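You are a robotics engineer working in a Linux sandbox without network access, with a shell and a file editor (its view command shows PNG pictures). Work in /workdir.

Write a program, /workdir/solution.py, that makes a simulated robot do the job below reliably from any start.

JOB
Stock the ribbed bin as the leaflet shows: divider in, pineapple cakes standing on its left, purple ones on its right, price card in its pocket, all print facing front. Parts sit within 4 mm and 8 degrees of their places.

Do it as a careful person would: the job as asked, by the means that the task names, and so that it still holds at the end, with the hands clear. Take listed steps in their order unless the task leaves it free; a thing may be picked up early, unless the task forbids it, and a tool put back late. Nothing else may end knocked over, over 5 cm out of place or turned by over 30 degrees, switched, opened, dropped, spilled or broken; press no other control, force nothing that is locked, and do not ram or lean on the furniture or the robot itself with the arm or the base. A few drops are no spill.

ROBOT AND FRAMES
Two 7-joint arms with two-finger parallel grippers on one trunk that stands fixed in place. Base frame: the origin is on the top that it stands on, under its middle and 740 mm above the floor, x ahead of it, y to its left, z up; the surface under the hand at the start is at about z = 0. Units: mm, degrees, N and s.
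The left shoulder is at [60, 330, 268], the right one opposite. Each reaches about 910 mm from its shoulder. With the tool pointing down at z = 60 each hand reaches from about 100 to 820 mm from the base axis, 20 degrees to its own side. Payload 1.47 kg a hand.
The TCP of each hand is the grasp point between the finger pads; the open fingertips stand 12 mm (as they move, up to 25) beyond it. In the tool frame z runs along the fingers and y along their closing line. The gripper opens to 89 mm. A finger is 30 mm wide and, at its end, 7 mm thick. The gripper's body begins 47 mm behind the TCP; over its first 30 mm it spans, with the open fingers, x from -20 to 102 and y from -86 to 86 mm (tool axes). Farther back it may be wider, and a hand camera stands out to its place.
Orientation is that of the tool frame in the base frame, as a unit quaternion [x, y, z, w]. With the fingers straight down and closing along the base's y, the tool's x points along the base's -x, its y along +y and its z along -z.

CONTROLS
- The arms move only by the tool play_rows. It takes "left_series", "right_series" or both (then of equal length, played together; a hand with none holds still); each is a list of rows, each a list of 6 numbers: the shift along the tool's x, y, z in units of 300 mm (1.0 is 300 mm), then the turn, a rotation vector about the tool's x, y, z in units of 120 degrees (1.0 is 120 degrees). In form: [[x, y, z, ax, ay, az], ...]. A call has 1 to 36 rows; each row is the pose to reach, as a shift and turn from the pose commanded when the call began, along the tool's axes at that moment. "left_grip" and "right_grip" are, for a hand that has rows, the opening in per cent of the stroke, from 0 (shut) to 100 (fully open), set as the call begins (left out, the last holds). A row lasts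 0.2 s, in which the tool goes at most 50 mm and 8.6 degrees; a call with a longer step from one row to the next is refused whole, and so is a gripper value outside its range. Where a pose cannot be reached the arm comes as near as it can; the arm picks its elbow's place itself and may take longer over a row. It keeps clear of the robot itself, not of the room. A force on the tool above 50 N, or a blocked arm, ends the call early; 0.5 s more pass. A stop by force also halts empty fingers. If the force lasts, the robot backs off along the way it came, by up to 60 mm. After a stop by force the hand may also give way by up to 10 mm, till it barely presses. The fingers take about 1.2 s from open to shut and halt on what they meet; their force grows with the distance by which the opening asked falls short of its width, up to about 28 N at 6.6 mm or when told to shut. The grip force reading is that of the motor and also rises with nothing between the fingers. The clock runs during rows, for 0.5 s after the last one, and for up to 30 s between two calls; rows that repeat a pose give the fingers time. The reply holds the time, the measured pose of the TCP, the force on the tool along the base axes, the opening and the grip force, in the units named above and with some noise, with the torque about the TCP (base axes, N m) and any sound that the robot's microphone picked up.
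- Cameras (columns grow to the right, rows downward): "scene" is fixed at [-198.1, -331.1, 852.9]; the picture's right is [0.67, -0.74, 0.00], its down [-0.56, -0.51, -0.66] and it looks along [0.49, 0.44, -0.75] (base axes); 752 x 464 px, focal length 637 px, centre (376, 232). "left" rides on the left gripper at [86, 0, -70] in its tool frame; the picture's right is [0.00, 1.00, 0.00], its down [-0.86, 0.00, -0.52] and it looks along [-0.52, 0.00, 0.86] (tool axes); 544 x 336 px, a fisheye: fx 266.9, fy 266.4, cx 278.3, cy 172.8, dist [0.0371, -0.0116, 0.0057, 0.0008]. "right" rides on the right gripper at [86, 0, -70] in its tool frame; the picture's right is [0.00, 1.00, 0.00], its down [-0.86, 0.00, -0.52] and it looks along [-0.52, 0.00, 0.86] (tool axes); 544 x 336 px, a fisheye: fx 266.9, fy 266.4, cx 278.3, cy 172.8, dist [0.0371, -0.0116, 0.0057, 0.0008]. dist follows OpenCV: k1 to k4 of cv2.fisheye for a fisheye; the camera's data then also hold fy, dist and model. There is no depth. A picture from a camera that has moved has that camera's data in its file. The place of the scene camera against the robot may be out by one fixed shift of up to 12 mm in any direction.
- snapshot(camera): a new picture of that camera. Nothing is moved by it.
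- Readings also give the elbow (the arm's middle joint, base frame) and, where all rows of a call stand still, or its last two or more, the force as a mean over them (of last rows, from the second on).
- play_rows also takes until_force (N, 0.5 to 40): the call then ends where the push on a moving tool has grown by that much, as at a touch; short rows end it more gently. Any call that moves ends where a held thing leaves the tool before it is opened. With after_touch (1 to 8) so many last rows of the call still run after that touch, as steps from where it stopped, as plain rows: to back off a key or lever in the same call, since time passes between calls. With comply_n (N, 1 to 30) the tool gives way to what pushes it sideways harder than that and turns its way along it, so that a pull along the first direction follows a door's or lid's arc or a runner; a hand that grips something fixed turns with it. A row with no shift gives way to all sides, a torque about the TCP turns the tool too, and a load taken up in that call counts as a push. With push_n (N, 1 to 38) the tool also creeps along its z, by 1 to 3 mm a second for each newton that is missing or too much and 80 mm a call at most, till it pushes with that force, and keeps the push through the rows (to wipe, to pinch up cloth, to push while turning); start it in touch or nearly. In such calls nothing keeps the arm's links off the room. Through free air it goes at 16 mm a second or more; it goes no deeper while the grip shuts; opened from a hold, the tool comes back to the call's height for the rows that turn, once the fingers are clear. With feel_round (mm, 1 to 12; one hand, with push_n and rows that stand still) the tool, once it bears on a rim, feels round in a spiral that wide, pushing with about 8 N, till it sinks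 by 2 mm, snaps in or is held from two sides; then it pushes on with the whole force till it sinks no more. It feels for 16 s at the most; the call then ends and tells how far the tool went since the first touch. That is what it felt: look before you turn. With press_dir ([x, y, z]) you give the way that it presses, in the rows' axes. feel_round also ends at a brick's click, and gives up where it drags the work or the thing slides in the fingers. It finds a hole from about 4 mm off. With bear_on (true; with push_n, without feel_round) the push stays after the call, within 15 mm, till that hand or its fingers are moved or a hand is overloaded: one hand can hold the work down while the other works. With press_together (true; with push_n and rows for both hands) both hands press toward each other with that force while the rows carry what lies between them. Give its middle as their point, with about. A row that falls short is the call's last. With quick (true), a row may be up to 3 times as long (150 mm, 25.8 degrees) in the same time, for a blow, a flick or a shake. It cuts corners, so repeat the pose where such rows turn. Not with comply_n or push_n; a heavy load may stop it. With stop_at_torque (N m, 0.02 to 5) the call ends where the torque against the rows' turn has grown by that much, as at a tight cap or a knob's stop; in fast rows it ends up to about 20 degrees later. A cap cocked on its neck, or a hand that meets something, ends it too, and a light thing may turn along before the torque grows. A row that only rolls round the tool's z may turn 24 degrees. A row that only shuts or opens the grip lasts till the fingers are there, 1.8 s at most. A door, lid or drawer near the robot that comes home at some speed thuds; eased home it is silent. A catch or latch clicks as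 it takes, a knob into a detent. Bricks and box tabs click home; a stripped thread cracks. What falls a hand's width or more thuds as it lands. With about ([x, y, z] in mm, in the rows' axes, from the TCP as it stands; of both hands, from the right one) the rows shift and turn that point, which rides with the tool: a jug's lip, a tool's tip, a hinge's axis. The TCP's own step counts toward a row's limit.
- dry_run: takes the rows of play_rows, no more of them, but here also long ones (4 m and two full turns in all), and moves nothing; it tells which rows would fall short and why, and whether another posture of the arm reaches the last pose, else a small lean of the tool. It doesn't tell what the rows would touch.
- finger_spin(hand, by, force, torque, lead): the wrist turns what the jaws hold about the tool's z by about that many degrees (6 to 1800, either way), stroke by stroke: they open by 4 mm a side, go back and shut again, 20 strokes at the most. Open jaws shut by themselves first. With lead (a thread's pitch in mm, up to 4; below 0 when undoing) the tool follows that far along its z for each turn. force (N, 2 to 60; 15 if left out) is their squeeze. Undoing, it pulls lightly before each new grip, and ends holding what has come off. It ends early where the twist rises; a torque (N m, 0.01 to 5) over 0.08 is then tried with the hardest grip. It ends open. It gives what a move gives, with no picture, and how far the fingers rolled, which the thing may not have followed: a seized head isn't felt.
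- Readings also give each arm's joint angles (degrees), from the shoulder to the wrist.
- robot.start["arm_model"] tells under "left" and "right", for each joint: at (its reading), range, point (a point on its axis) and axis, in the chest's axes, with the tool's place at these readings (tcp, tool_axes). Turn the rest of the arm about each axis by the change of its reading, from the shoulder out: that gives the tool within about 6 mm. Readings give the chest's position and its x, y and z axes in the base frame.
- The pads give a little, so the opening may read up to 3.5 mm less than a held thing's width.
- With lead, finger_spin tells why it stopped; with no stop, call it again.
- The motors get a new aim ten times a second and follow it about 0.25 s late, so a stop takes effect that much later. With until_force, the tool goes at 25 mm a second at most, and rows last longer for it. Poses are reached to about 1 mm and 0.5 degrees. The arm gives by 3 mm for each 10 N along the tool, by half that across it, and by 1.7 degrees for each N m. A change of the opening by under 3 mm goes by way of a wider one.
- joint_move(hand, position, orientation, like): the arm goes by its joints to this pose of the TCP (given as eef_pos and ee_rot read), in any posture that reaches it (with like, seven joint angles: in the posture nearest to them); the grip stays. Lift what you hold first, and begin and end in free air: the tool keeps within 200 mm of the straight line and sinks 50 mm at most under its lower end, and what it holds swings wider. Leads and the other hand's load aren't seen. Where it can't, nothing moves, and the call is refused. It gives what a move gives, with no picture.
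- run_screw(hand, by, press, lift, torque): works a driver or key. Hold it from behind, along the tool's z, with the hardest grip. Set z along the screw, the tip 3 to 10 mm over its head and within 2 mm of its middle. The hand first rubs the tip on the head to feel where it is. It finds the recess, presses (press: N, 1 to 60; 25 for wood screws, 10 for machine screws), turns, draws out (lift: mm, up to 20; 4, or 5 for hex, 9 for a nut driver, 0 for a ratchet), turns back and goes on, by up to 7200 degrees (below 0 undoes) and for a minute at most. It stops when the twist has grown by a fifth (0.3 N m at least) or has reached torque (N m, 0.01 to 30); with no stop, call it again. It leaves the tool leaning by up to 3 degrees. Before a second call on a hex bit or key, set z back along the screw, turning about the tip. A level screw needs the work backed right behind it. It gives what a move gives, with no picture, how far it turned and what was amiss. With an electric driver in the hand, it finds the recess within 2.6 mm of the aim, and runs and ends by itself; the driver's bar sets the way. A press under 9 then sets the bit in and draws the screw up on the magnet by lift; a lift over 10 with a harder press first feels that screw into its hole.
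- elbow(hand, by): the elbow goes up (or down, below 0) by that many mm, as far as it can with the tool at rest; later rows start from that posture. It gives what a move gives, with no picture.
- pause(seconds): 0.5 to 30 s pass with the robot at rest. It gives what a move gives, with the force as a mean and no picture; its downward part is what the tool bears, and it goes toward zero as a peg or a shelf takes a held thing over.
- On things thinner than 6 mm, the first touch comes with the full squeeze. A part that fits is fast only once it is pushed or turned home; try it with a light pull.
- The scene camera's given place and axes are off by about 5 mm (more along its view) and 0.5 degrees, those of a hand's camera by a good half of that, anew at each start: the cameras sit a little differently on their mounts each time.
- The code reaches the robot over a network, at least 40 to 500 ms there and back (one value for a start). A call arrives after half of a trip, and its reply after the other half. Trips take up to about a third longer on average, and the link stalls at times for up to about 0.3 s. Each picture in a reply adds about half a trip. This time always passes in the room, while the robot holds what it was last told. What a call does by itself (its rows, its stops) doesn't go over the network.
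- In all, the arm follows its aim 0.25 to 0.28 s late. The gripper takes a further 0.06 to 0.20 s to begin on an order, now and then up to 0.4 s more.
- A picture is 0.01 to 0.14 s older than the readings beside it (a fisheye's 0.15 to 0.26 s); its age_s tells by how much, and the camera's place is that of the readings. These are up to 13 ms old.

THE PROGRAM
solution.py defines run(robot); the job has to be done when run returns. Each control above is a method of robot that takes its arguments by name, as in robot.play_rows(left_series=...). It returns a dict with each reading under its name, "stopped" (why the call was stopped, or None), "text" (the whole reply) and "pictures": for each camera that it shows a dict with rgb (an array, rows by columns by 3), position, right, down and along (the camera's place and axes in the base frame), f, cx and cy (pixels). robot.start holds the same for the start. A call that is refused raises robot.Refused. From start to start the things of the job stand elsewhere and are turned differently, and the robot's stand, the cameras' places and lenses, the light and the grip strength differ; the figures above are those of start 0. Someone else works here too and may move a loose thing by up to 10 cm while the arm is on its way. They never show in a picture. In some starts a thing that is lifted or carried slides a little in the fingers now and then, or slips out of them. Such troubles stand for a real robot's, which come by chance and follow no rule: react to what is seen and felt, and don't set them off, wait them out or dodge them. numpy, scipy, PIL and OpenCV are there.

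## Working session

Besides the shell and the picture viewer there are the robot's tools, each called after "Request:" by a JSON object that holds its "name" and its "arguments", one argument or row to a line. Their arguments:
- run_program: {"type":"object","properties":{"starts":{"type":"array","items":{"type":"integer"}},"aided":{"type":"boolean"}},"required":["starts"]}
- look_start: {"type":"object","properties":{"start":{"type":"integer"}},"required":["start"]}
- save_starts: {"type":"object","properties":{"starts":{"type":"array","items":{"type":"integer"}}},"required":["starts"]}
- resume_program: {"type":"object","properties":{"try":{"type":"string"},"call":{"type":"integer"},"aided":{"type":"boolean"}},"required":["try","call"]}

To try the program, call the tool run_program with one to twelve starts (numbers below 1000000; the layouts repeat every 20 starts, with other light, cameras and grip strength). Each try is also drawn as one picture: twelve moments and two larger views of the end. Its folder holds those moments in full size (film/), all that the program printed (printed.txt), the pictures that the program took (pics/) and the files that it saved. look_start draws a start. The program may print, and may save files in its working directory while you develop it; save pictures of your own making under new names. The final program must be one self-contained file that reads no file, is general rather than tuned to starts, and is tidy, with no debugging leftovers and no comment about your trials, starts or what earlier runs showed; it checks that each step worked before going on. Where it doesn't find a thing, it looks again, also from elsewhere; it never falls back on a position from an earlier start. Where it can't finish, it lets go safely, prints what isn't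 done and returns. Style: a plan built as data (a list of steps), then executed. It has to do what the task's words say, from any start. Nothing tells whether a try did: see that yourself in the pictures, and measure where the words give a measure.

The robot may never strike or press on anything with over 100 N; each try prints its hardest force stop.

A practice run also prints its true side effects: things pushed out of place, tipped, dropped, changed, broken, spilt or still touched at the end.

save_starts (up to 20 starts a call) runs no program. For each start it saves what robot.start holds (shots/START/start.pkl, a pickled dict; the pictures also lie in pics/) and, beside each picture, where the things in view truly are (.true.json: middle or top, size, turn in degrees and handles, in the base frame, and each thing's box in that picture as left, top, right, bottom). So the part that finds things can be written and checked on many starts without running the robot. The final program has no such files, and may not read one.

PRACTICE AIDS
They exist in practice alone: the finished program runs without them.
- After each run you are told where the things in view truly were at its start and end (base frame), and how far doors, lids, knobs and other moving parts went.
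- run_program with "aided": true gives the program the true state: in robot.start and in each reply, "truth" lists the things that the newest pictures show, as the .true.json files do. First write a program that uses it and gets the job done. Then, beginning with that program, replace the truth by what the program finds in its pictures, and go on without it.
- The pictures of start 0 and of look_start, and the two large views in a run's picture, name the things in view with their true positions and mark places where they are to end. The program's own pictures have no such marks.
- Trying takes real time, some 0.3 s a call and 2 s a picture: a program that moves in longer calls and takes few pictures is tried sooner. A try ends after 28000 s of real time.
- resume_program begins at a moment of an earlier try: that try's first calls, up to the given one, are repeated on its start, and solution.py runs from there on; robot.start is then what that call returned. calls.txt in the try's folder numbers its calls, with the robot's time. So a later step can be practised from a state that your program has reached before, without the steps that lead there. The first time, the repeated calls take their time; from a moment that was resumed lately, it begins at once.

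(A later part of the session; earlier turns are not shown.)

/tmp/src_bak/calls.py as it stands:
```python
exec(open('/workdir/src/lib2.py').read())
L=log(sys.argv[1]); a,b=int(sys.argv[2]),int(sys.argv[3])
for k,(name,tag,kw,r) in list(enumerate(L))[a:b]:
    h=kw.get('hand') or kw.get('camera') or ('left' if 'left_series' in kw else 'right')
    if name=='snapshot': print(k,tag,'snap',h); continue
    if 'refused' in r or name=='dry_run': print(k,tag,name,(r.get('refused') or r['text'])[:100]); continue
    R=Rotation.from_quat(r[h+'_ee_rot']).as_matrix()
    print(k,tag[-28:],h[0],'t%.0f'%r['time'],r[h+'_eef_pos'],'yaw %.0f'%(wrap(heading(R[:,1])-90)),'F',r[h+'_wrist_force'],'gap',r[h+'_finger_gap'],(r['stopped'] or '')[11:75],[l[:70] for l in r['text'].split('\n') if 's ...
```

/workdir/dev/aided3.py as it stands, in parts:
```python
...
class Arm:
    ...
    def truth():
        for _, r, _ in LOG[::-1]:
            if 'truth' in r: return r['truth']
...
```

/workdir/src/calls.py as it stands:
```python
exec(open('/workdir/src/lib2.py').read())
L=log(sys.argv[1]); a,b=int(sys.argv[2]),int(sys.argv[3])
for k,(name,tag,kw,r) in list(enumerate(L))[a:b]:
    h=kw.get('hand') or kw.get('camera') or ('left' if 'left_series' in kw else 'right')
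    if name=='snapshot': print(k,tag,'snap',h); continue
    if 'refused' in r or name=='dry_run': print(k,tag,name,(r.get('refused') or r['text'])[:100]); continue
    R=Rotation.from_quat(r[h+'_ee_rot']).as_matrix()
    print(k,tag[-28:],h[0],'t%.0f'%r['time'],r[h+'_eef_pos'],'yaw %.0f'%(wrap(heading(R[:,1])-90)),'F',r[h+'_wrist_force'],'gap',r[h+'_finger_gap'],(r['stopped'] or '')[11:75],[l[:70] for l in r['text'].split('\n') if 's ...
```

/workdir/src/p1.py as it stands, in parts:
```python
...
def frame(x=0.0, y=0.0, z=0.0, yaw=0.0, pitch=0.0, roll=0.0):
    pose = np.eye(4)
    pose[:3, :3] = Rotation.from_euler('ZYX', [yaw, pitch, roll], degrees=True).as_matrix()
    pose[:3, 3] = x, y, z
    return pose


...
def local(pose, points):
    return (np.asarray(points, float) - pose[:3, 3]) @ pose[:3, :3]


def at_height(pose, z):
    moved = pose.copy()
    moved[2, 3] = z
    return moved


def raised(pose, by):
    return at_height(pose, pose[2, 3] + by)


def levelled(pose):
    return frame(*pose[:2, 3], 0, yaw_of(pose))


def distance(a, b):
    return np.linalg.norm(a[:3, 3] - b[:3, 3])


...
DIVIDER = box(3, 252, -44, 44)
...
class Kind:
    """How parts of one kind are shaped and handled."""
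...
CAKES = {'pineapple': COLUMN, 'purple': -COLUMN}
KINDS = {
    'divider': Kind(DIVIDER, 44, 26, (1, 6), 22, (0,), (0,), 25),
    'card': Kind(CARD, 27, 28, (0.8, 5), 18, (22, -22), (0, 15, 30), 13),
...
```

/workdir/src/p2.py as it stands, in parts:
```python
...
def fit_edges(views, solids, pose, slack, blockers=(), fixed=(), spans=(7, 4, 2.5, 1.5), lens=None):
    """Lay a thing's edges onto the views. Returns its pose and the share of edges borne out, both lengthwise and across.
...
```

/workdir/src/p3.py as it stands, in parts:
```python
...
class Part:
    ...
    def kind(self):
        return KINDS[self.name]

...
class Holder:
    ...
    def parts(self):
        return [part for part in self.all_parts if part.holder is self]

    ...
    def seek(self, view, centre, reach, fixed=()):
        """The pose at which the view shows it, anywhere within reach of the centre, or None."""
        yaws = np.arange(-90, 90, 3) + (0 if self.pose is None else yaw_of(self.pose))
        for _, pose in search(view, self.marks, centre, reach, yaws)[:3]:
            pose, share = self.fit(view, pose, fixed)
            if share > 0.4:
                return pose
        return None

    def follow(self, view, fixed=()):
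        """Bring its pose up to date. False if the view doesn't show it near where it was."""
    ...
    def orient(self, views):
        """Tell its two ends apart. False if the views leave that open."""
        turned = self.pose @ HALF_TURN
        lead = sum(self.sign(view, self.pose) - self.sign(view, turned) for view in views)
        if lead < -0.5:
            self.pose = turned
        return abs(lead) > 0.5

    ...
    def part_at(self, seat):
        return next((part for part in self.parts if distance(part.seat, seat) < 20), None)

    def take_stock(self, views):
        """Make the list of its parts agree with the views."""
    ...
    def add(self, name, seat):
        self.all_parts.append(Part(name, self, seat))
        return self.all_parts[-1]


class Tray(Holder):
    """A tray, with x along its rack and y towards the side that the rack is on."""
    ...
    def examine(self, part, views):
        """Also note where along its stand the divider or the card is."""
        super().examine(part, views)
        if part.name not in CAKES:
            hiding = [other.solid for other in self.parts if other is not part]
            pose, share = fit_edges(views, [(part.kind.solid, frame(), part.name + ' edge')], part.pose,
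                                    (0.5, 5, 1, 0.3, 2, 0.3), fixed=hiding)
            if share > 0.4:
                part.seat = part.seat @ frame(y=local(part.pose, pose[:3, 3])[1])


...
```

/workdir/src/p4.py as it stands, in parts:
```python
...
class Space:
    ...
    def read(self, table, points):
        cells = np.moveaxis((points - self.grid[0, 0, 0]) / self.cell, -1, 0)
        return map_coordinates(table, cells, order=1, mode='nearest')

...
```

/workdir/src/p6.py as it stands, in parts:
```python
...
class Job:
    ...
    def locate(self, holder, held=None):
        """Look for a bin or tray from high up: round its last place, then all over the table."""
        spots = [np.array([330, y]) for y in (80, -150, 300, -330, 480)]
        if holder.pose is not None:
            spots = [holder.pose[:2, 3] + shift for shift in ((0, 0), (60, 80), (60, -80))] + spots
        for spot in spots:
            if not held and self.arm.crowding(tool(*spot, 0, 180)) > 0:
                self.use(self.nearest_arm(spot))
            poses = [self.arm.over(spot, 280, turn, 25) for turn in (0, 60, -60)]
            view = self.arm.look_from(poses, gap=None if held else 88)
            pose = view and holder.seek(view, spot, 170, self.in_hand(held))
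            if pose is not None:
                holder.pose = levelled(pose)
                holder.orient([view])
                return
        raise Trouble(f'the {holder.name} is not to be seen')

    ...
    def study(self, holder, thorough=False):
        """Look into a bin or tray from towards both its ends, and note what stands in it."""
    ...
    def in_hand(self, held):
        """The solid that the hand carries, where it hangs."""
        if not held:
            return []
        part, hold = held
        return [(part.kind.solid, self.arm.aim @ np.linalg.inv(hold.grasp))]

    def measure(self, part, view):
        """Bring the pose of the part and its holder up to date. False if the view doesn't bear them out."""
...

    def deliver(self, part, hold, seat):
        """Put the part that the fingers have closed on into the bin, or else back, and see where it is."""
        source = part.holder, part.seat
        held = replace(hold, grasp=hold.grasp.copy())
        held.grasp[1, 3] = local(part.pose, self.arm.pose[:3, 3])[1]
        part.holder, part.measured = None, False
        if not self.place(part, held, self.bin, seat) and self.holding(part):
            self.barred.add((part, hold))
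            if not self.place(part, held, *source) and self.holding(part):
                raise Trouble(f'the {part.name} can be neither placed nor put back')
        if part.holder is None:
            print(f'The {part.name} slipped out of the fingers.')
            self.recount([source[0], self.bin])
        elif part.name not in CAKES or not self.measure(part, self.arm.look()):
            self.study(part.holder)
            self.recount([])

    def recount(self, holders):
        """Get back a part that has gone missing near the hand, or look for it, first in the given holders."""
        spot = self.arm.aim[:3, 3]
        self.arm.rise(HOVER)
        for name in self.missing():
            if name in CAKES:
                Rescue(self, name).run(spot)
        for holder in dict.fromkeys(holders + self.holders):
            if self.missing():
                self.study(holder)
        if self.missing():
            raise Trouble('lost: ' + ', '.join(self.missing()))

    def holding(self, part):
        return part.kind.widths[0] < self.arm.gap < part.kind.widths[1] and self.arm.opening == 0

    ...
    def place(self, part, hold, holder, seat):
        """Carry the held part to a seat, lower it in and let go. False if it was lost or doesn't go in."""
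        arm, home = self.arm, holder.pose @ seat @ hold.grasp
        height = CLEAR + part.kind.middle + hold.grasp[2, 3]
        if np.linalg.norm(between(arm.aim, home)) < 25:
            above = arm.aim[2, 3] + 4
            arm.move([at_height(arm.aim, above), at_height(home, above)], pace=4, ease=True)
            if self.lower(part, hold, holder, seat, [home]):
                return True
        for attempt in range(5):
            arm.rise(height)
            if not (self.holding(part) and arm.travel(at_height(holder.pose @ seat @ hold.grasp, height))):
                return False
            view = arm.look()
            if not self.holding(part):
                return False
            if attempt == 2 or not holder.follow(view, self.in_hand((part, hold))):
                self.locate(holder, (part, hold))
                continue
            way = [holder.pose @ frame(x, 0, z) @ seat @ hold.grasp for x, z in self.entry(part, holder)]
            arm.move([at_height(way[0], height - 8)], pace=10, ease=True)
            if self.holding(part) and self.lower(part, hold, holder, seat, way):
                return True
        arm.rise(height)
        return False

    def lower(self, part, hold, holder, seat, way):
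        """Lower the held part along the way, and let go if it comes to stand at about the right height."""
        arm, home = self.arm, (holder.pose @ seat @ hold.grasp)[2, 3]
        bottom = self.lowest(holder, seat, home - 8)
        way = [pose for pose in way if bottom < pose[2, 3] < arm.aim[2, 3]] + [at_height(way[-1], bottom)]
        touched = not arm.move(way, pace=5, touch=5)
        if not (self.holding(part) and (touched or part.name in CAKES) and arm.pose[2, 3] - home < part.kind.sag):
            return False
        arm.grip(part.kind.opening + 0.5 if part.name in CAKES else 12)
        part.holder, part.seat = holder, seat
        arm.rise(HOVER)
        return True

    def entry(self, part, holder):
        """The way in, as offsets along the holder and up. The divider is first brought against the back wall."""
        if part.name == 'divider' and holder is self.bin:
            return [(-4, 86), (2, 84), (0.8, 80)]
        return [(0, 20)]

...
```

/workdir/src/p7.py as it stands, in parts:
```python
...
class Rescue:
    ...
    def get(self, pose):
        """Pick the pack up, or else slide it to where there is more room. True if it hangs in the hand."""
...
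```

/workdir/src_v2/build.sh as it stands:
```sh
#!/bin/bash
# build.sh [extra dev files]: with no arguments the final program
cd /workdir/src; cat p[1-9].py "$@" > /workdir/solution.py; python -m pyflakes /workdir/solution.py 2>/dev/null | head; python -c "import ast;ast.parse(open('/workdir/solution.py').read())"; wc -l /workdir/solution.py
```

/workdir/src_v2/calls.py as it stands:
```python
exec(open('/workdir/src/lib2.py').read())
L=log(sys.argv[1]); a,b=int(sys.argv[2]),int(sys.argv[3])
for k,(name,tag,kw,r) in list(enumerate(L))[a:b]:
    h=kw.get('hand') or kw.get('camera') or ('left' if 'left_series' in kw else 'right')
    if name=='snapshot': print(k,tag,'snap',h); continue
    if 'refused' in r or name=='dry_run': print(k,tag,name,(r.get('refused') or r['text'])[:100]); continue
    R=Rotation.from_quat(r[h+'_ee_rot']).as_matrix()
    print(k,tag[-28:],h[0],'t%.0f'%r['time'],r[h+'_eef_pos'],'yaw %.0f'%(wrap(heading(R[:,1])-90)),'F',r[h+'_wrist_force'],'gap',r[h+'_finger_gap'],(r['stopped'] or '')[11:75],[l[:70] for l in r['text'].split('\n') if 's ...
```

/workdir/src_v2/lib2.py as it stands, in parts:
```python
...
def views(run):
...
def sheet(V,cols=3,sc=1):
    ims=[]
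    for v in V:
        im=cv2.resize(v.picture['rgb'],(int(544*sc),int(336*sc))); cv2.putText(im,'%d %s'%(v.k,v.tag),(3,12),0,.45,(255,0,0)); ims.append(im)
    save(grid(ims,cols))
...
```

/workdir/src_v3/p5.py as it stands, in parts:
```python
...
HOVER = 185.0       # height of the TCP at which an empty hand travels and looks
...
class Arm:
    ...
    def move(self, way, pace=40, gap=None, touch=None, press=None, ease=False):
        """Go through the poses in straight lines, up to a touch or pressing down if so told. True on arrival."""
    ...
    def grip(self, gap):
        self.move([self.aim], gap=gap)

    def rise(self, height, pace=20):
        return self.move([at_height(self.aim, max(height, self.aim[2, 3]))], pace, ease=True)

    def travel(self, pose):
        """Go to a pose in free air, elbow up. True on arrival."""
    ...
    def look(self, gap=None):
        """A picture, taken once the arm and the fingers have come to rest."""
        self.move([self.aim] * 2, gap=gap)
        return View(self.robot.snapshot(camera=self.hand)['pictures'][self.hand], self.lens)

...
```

View /workdir/runs/026_start624/film.png

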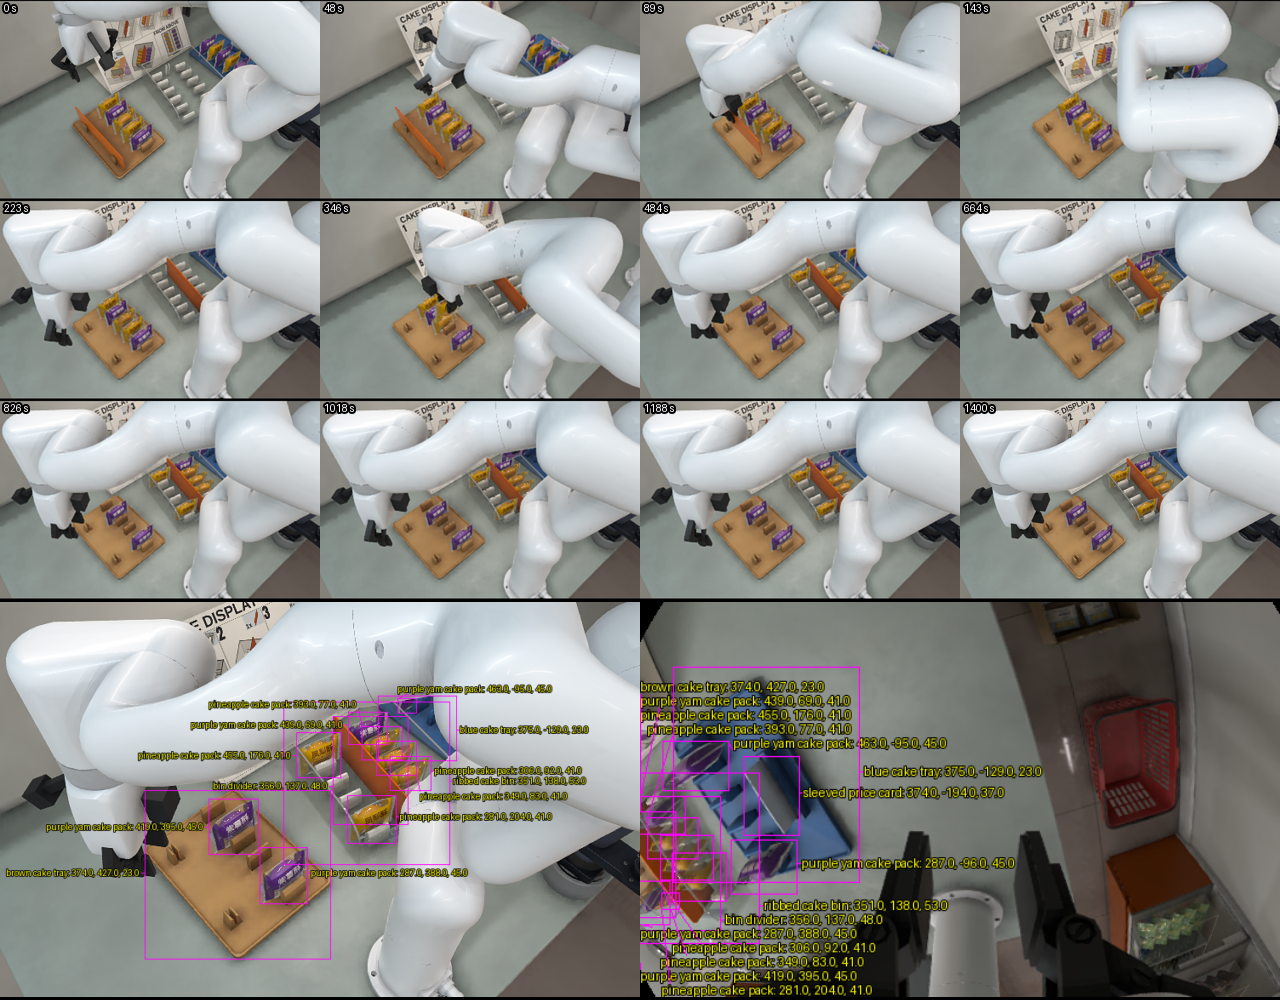

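```bash
cd /workdir/src; python calls.py 026_start638 66 121 | cut -c1-170 | grep -v 'look.move\|snap'; echo; python calls.py 026_start628 60 148 | cut -c1-170 | grep -v 'look.move\|snap\|dry_run'
```

```text
68 lace.locate.look_from.travel l t113 [326.5, 147.3, 279.9] yaw 146 F [-0.2, -0.2, -0.7] gap 2.6  
71 _place.place.rise.move l t117 [326.7, 147.2, 280.0] yaw 146 F [-0.2, 0.1, -1.0] gap 2.6  
72 _place.place.travel l t119 [324.8, 147.1, 200.0] yaw -162 F [0.0, -0.8, -0.6] gap 2.6  
75 _place.place.move l t122 [327.7, 148.3, 192.7] yaw -162 F [0.3, 0.3, -0.7] gap 2.6  
76 _place.place.lower.move l t127 [324.0, 145.8, 119.9] yaw -162 F [0.2, -0.1, 1.0] gap 2.6 row 19 (left hand): the force on the tool changed by as much as  
77 _place.place.rise.move l t129 [322.6, 146.4, 199.6] yaw -162 F [-0.3, -0.3, -0.6] gap 2.6  
78 _place.place.travel l t130 [324.0, 146.0, 200.2] yaw -162 F [0.0, -0.1, -0.6] gap 2.6  
81 _place.place.move l t134 [328.2, 148.9, 191.3] yaw -162 F [0.1, -0.3, -0.6] gap 2.6  
82 _place.place.lower.move l t138 [323.2, 146.2, 119.8] yaw -162 F [0.4, 1.2, 1.6] gap 2.6 row 19 (left hand): the force on the tool changed by as much as  
83 _place.place.rise.move l t141 [321.6, 147.5, 199.3] yaw -162 F [0.4, 0.0, -0.9] gap 2.6  
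84 _place.place.rise.move l t142 [321.6, 147.5, 199.2] yaw -162 F [-0.4, 0.8, -1.0] gap 2.6  
85 _place.place.travel l t145 [376.2, 486.8, 200.2] yaw 178 F [-0.4, -0.4, -0.5] gap 2.6  
88 _place.place.move l t148 [374.5, 486.4, 191.9] yaw 178 F [-0.1, 0.2, -1.0] gap 2.6  
89 _place.place.lower.move l t152 [376.2, 485.2, 123.9] yaw 178 F [0.0, 0.1, 0.4] gap 3.1 row 16 (left hand): the force on the tool changed by as much as  
90 _place.place.rise.move l t154 [375.1, 485.8, 199.8] yaw 178 F [-0.4, 0.8, -1.8] gap 2.8  
91 _place.place.travel l t156 [375.9, 486.2, 200.2] yaw 178 F [0.1, -0.1, -1.4] gap 2.8  
94 _place.place.move l t159 [375.0, 485.6, 192.0] yaw 178 F [-0.7, 0.5, -0.7] gap 2.8  
95 _place.place.lower.move l t163 [375.5, 485.9, 121.9] yaw 178 F [-0.2, 0.0, 0.3] gap 2.8 row 16 (left hand): the force on the tool changed by as much as  
96 _place.place.rise.move l t165 [376.3, 485.7, 201.1] yaw 178 F [-0.8, -0.6, -0.2] gap 2.8  
97 _place.place.travel l t166 [375.0, 485.3, 200.5] yaw 178 F [-0.2, -0.2, 0.0] gap 2.8  
100 lace.locate.look_from.travel l t169 [379.2, 419.4, 280.1] yaw -165 F [0.1, -0.3, -1.0] gap 2.8  
103 _place.place.rise.move l t173 [379.5, 419.4, 280.4] yaw -165 F [-0.6, -0.1, -1.0] gap 2.8  
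104 _place.place.travel l t175 [375.5, 486.8, 199.5] yaw 178 F [0.6, -0.4, -0.9] gap 2.8  
107 _place.place.move l t178 [377.0, 486.1, 191.8] yaw 178 F [-0.2, -0.5, -0.9] gap 2.8  
108 _place.place.lower.move l t182 [377.0, 486.1, 119.2] yaw 178 F [0.2, -0.2, -0.6] gap 2.8 row 17 (left hand): the force on the tool changed by as much as  
109 _place.place.rise.move l t184 [375.6, 485.5, 200.4] yaw 178 F [0.6, 0.4, -1.1] gap 2.8  
110 _place.place.travel l t186 [376.2, 486.0, 200.0] yaw 178 F [0.4, 0.1, -0.5] gap 2.8  
113 _place.place.move l t189 [375.3, 485.5, 192.6] yaw 178 F [0.0, -0.8, -1.5] gap 2.8  
114 _place.place.lower.move l t193 [375.6, 484.9, 117.8] yaw 178 F [-1.0, 1.4, -0.1] gap 3.1 row 17 (left hand): the force on the tool changed by as much as  
115 _place.place.rise.move l t196 [374.7, 484.9, 200.2] yaw 178 F [-1.0, -0.1, -0.1] gap 2.7  
116 withdraw.move l t200 [375.9, 485.2, 117.4] yaw 178 F [-0.8, 0.2, 0.6] gap 3.2 row 19 (left hand): the force on the tool changed by as much as  
117 withdraw.grip.move l t201 [375.9, 485.2, 117.3] yaw 178 F [-0.2, 0.0, -0.3] gap 10.9  
118 withdraw.rise.move r t203 [370.2, -450.1, 269.8] yaw 160 F [-0.4, -1.0, 0.4] gap 88.6  
119 withdraw.rise.move l t205 [375.4, 483.7, 184.4] yaw 178 F [-0.4, -0.4, 0.3] gap 10.9  
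120 withdraw.travel l t207 [309.8, 560.1, 270.1] yaw -140 F [-0.4, -0.5, 0.4] gap 10.9  

62 _place.place.move l t93 [328.0, 164.3, 192.7] yaw 174 F [0.2, -0.2, -1.0] gap 2.9  
63 _place.place.lower.move l t98 [332.9, 164.4, 99.9] yaw 175 F [-0.1, -0.6, -0.2] gap 2.9 row 23 (left hand): the force on the tool changed by as much as  
64 _place.place.rise.move l t100 [331.9, 164.1, 200.4] yaw 175 F [0.5, 0.0, -0.6] gap 2.9  
65 _place.place.travel l t101 [331.8, 164.2, 200.1] yaw 175 F [-1.1, 0.3, -0.8] gap 2.9  
68 lace.locate.look_from.travel l t104 [339.3, 164.1, 280.2] yaw 149 F [-0.3, 0.3, -0.5] gap 2.9  
71 _place.place.rise.move l t106 [339.5, 164.1, 280.1] yaw 149 F [-0.9, -0.2, -1.3] gap 2.9  
72 _place.place.travel l t108 [331.9, 164.4, 199.6] yaw 174 F [0.2, 0.5, -0.4] gap 2.9  
75 _place.place.move l t111 [327.3, 164.2, 192.9] yaw 174 F [-1.3, -0.1, -0.4] gap 2.9  
76 _place.place.lower.move l t116 [333.2, 163.3, 100.0] yaw 174 F [1.0, -0.2, 1.2] gap 2.9 row 23 (left hand): the force on the tool changed by as much as  
77 _place.place.rise.move l t118 [332.3, 164.2, 200.2] yaw 174 F [0.0, -0.8, -1.4] gap 2.9  
78 _place.place.travel l t119 [332.2, 164.2, 200.0] yaw 174 F [0.0, 0.5, -2.3] gap 2.9  
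81 _place.place.move l t122 [327.6, 164.6, 192.7] yaw 174 F [0.2, 0.6, -0.2] gap 2.9  
82 _place.place.lower.move l t127 [331.5, 164.6, 100.0] yaw 174 F [0.6, -0.2, -0.4] gap 2.9 row 23 (left hand): the force on the tool changed by as much as  
83 _place.place.rise.move l t129 [332.1, 164.9, 200.0] yaw 174 F [-0.2, -1.0, -0.8] gap 2.9  
84 _place.place.rise.move l t131 [332.0, 164.9, 199.7] yaw 174 F [0.2, 0.0, -0.6] gap 2.9  
85 _place.place.travel l t132 [366.4, 529.2, 200.3] yaw -176 F [-0.7, -0.6, -0.7] gap 2.9  
88 _place.place.move l t135 [365.4, 528.0, 192.2] yaw -176 F [-0.8, -0.2, -0.1] gap 2.9  
89 _place.place.lower.move l t140 [365.5, 528.0, 102.7] yaw -176 F [-0.6, 0.4, -1.0] gap 2.9 row 20 (left hand): the force on the tool changed by as much as  
90 _place.place.lower.grip.move l t141 [366.5, 528.5, 102.8] yaw -176 F [0.0, -0.3, 0.2] gap 12.2  
91 _place.place.lower.rise.move l t144 [365.0, 527.6, 185.6] yaw -176 F [-0.7, 0.5, 0.5] gap 12.2  
92 study.look_from.travel l t146 [442.5, 432.4, 200.0] yaw 94 F [0.3, -0.4, -0.4] gap 12.2  
95 study.look_from.travel l t149 [310.5, 423.2, 199.8] yaw 94 F [-0.7, 0.7, -0.2] gap 88.2  
98 recount.rise.move l t152 [310.1, 422.9, 200.3] yaw 94 F [0.1, -0.9, 0.0] gap 88.2  
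99 _hover.hover.travel l t158 [369.9, 529.6, 184.6] yaw 4 F [0.8, 0.0, 1.0] gap 87.7  
104 pick.move l t162 [367.7, 527.6, 118.1] yaw 4 F [0.3, -0.8, -0.3] gap 22.0  
105 pick.move l t165 [368.4, 528.7, 77.9] yaw 4 F [-0.5, -0.3, 0.2] gap 22.0  
106 pick.grip.move l t166 [368.4, 528.7, 77.9] yaw 4 F [0.9, 0.3, -0.6] gap 2.6  
107 _place.place.rise.move l t169 [368.7, 528.3, 200.0] yaw 4 F [0.6, 0.3, -0.8] gap 2.6  
108 _place.place.travel l t176 [335.4, 163.4, 199.7] yaw -5 F [0.0, -0.2, -0.9] gap 2.6  
111 _place.place.move l t178 [331.5, 164.6, 191.5] yaw -5 F [0.2, -0.6, -0.2] gap 2.6  
112 _place.place.lower.move l t184 [336.3, 164.1, 96.0] yaw -5 F [-0.2, -0.6, 0.2] gap 2.6 row 24 (left hand): the force on the tool changed by as much as  
113 _place.place.lower.grip.move l t185 [336.0, 164.2, 95.9] yaw -5 F [0.2, 0.3, 0.0] gap 12.1  
114 _place.place.lower.rise.move l t187 [336.5, 163.9, 185.1] yaw -5 F [0.0, 0.6, 0.3] gap 12.1  
115 study.look_from.travel l t190 [273.3, 170.2, 200.1] yaw 84 F [0.6, 0.0, 0.1] gap 12.1  
118 study.look_from.travel l t193 [405.7, 157.3, 200.1] yaw 84 F [-0.1, 0.2, 0.1] gap 88.2  
121 tudy.locate.look_from.travel l t197 [339.4, 164.3, 280.0] yaw 149 F [-0.3, -0.1, 0.2] gap 88.2  
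124 tudy.locate.look_from.travel l t200 [399.5, 244.2, 279.9] yaw 166 F [0.1, 0.0, -0.5] gap 88.2  
127 tudy.locate.look_from.travel l t203 [399.3, 83.4, 279.9] yaw 144 F [0.0, 1.1, 1.2] gap 88.2  
130 tudy.locate.look_from.travel l t206 [329.2, 79.7, 279.8] yaw 137 F [-0.1, 0.3, 0.8] gap 88.2  
133 tudy.locate.look_from.travel l t211 [330.2, -148.9, 280.3] yaw 119 F [0.6, -0.8, 0.7] gap 88.2  
136 tudy.locate.look_from.travel l t216 [329.4, 300.2, 279.9] yaw -126 F [-0.5, 0.4, -0.1] gap 88.2  
139 tudy.locate.look_from.travel l t220 [330.2, -330.3, 280.1] yaw 112 F [0.1, -0.8, 0.3] gap 88.2  
142 tudy.locate.look_from.travel l t225 [329.7, 479.5, 279.2] yaw -151 F [-0.5, -0.3, 1.1] gap 88.2  
145 withdraw.rise.move r t230 [369.7, -450.3, 270.2] yaw 160 F [0.1, 0.2, 0.1] gap 88.6  
146 withdraw.rise.move l t231 [329.7, 479.7, 280.3] yaw -151 F [0.2, -0.8, -0.8] gap 88.2  
147 withdraw.travel l t232 [310.6, 560.3, 269.8] yaw -140 F [-0.3, -0.3, 0.6] gap 88.2  
```

```bash
cd /workdir/src; cat > t40.py <<'E'
exec(open('/workdir/src/lib2.py').read())
V=views('026_start628')
for v in V:
    if v.truth and 40<v.k<125:
        print(v.k,v.tag[-25:],[(t['name'][:11],np.round(t.get('middle',t.get('top')),1).tolist(),t.get('turn')) for t in v.truth if 'divider' in t['name'] or 'brown' in t['name']])
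print(V[8].truth[0] if V[8].truth else None)
sheet([v for v in V if v.k in(94,97,101,110,117,120)])
E
python t40.py
```

```text
Traceback (most recent call last):
  File "/workdir/src/t40.py", line 5, in <module>
    print(v.k,v.tag[-25:],[(t['name'][:11],np.round(t.get('middle',t.get('top')),1).tolist(),t.get('turn')) for t in v.truth if 'divider' in t['name'] or 'brown' in t['name']])
                                           ~~~~~~~~^^^^^^^^^^^^^^^^^^^^^^^^^^^^^^^^
TypeError: unsupported operand type(s) for *: 'NoneType' and 'float'
```

```bash
cd /workdir/src; cat > t40.py <<'E'
exec(open('/workdir/src/lib2.py').read())
V=views('026_start628')
for v in V:
    if v.truth and 40<v.k<125:
        print(v.k,v.tag[-25:],[[x for k,x in t.items() if k not in('box','size','name','boxes')][:3] for t in v.truth if 'divider' in t['name']])
sheet([v for v in V if v.k in(94,97,101,110,117,120)])
E
python t40.py | cut -c1-200
```

```text
43 study.look_from.look [[[370.0, 529.0, 52.0], -86.0, 0]]
46 _hover.hover.look [[[370.0, 529.0, 52.0], -86.0, 0]]
55 _place.place.look [[[330.0, 164.0, 174.0], -95.0, 0]]
61 _place.place.look [[[330.0, 165.0, 176.0], -95.0, 13]]
67 _place.place.look [[[330.0, 164.0, 176.0], -95.0, 14]]
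70 ace.locate.look_from.look [[[347.0, 159.0, 258.0], -121.0, 11]]
74 _place.place.look [[[330.0, 165.0, 175.0], -96.0, 14]]
80 _place.place.look [[[331.0, 164.0, 176.0], -96.0, 14]]
87 _place.place.look [[[365.0, 528.0, 176.0], -86.0, 13]]
94 study.look_from.look [[[354.0, 528.0, 55.0], -86.0, 1]]
97 study.look_from.look [[[354.0, 528.0, 55.0], -86.0, 1]]
101 _hover.hover.look [[[354.0, 528.0, 55.0], -86.0, 1]]
110 _place.place.look [[[321.0, 165.0, 176.0], -95.0, 1]]
117 study.look_from.look [[[322.0, 165.0, 77.0], -95.0, 14]]
120 study.look_from.look [[[322.0, 165.0, 77.0], -95.0, 14]]
123 udy.locate.look_from.look [[[322.0, 165.0, 77.0], -95.0, 14]]
```

View /workdir/v/a.png

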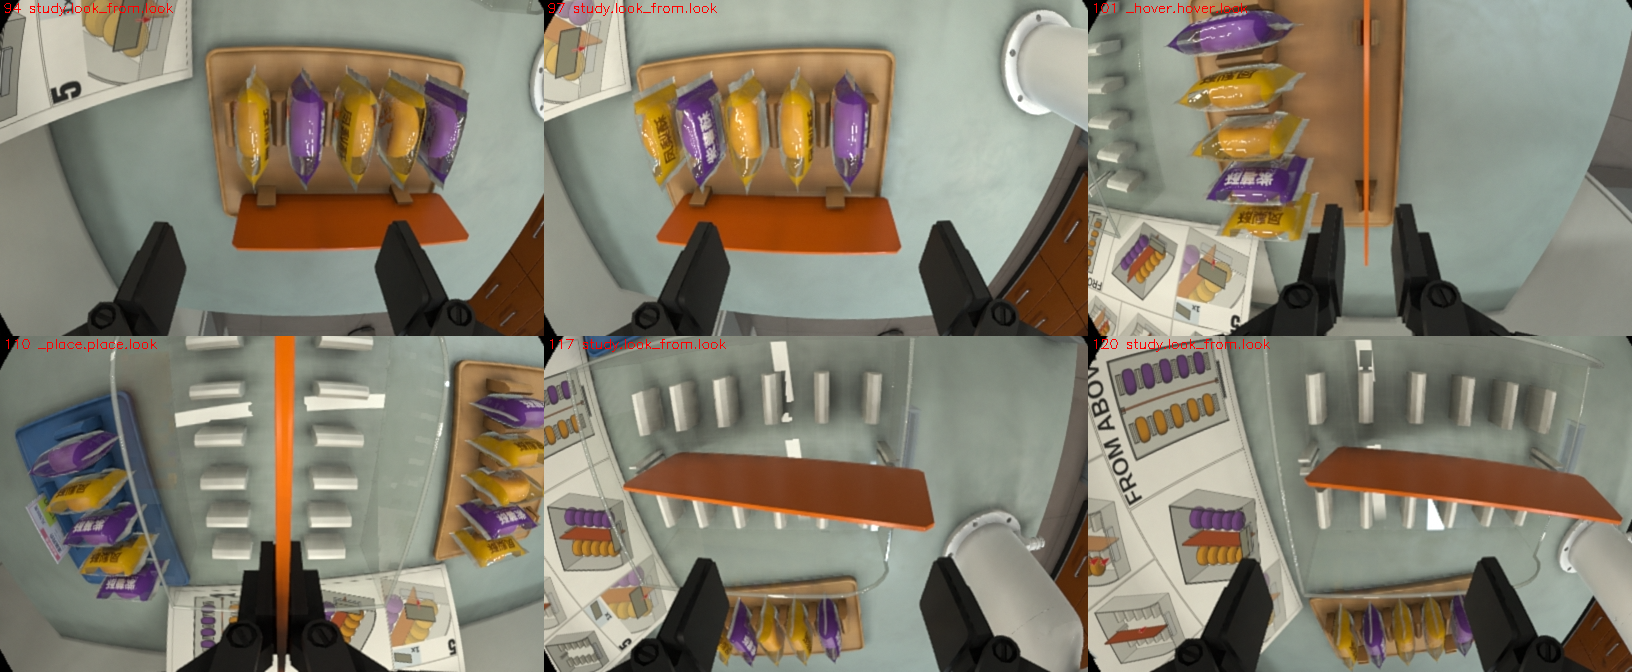

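```bash
cd /workdir/src; cp -r /workdir/src /workdir/src_v4; python - <<'E'
import re
p=open('p3.py').read()
old=p[p.index("            hiding = [other.solid for other in self.parts if other is not part]\n"):p.index("            if share > 0.4:\n                part.seat = part.seat @ frame(y=local")]
new='''            edges = [(part.kind.solid, frame(), part.name + ' edge')]
            hiding = [other.solid for other in self.parts if other is not part]
            pose, share = max((fit_edges(views, edges, part.pose @ frame(y=offset), (0.5, 5, 1, 0.3, 2, 0.3), fixed=hiding)
                               for offset in range(-30, 31, 10)), key=itemgetter(1))
'''
p=p.replace(old,new); open('p3.py','w').write(p)

p=open('p1.py').read()
p=p.replace("'divider': Kind(DIVIDER, 44, 26, (1, 6), 22, (0,), (0,), 25)","'divider': Kind(DIVIDER, 44, 26, (1, 6), 22, (0,), (0,), 16)")
open('p1.py','w').write(p)

p=open('p6.py').read()
p=p.replace('''                holder.pose = levelled(pose)
                holder.orient([view])
                return
''','''                known, holder.pose = holder.pose is not None, levelled(pose)
                if not known:
                    holder.orient([view])
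                return
''')
a,b=p.index("    def deliver("),p.index("    def recount(")
p=p[:a]+'''    def deliver(self, part, hold, seat):
        """Put the part that the fingers have closed on into the bin, or else back, and see where it is."""
        source = part.holder, part.seat
        held = replace(hold, grasp=hold.grasp.copy())
        held.grasp[1, 3] = local(part.pose, self.arm.pose[:3, 3])[1]
        part.holder, part.measured = None, False
        blocked = not self.place(part, held, self.bin, seat) and self.holding(part)
        if blocked:
            print(f'The {part.name} did not go in and is put back.')
            self.barred.add((part, hold))
            self.place(part, held, *source)
            self.set_down()
        elif part.holder is None:
            print(f'The {part.name} slipped out of the fingers.')
        if part.holder is None:
            self.recount([source[0], self.bin])
        elif part.name not in CAKES or not self.measure(part, self.arm.look()):
            self.review(part.holder)
        if blocked:
            self.locate(self.bin)
            self.review(self.bin)

    def review(self, holder):
        """Take stock of a holder anew, and go after whatever has gone missing from it."""
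        self.study(holder)
        self.recount([])

'''+p[b:]
p=p.replace('''            self.study(part.holder)
            self.recount([])
            return False
''','''            self.review(part.holder)
            return False
''').replace('''        self.study(holder)
        self.recount([])
        return False
''','''        self.review(holder)
        return False
''')
a,b=p.index("        for attempt in range(5):"),p.index("    def lower(")
p=p[:a]+'''        for entry in self.entries(part, holder, seat):
            if not self.bring(part, hold, holder, seat, height):
                return False
            way = [holder.pose @ pose @ hold.grasp for pose in entry]
            arm.move([at_height(way[0], height - 8)], pace=10, ease=True)
            if self.holding(part) and self.lower(part, hold, holder, seat, way):
                return True
        arm.rise(height)
        return False

    def entries(self, part, holder, seat):
        """The ways into a seat, to be tried in turn. The divider is lined up by bringing it against the back wall."""
        if part.name == 'divider' and holder is self.bin:
            return [[frame(x, 0, z) @ seat for x, z in ((-8, 86), (6, 84), (4.8, 80))]]
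        return [[raised(seat, 20) @ frame(y=shift)] for shift in (0, 4, -4)]

    def bring(self, part, hold, holder, seat, height):
        """Carry the held part to over a seat and see where the holder is now. False if that fails or the part is lost."""
        arm = self.arm
        for _ in range(3):
            arm.rise(height)
            if not (self.holding(part) and arm.travel(at_height(holder.pose @ seat @ hold.grasp, height))):
                return False
            view = arm.look()
            if not self.holding(part):
                return False
            if holder.follow(view, self.in_hand((part, hold))):
                return True
            self.locate(holder, (part, hold))
        return False

'''+p[b:]
a=p.index("    def entry(")
p=p[:a]+'''    def set_down(self):
        """If the hand holds something, lower it until it touches, and let go."""
        arm = self.arm
        if arm and arm.opening == 0 and arm.gap > 0.8:
            arm.move([at_height(arm.aim, 40)], pace=5, touch=4)
            arm.grip(arm.gap + 8)
            arm.rise(HOVER)

    def withdraw(self):
        """Let go gently and take both hands out of the way."""
        self.set_down()
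        for arm in self.arms:
            arm.rise(HOVER)
            if arm is self.arm:
                arm.travel(arm.rest)
'''
open('p6.py','w').write(p)
E
cat > t41.py <<'E'
exec(open('/workdir/src/lib2.py').read())
V=views('026_start628')
for ks,pose in(((94,97),frame(373.6,463.5,0,-176.1)),((40,43),frame(373.2,463.1,0,-176.1))):
    vs=[v for v in V if v.k in ks]; parts=[]; T=Tray('brown',parts); T.pose=pose
    t=time.time(); T.take_stock(vs); print([(p.name,p.pose[:3,3].round(1).tolist()) for p in parts if p.name=='divider'],time.time()-t)
    p=parts[-1]
    for off in range(-30,31,10):
        P,s=fit_edges(vs,[(DIVIDER,frame(),'divider edge')],T.pose@T.stands[0]['divider']@frame(y=off),(0.5,5,1,.3,2,.3),fixed=[o.solid for o in parts[:-1]]); print(off,P[:3,3].round(1),round(s,2))
E
python t41.py
```

```text
[('divider', [353.6, 528.3, 52.0])] 0.36244893074035645
-30 [399.4 531.6  52.8] 0.0
-20 [379.  530.4  53.1] 0.01
-10 [374.3 530.1  53.2] 0.03
0 [371.4 529.8  53.3] 0.03
10 [353.6 528.1  54.3] 0.83
20 [353.6 528.1  54.3] 0.83
30 [346.4 528.2  53.8] 0.01
[('divider', [369.3, 529.0, 52.0])] 0.32014918327331543
-30 [398.7 530.9  51.6] 0.0
-20 [388.7 530.2  51.6] 0.0
-10 [369.3 528.9  51.4] 0.78
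0 [369.3 528.9  51.4] 0.78
10 [369.3 528.9  51.4] 0.78
20 [348.8 527.5  51.6] 0.0
30 [338.9 526.8  51.6] 0.0
```

```bash
cd /workdir/src; python - <<'E'
p=open('p3.py').read()
p=p.replace('''        return next((part for part in self.parts if distance(part.seat, seat) < 20), None)
''','''        return next((part for part in self.parts if (abs(local(seat, part.seat[:3, 3])) < (20, 45, 30)).all()), None)
''')
open('p3.py','w').write(p)
E
./build.sh fake.py spy.py
```

```text
1675 /workdir/solution.py
```

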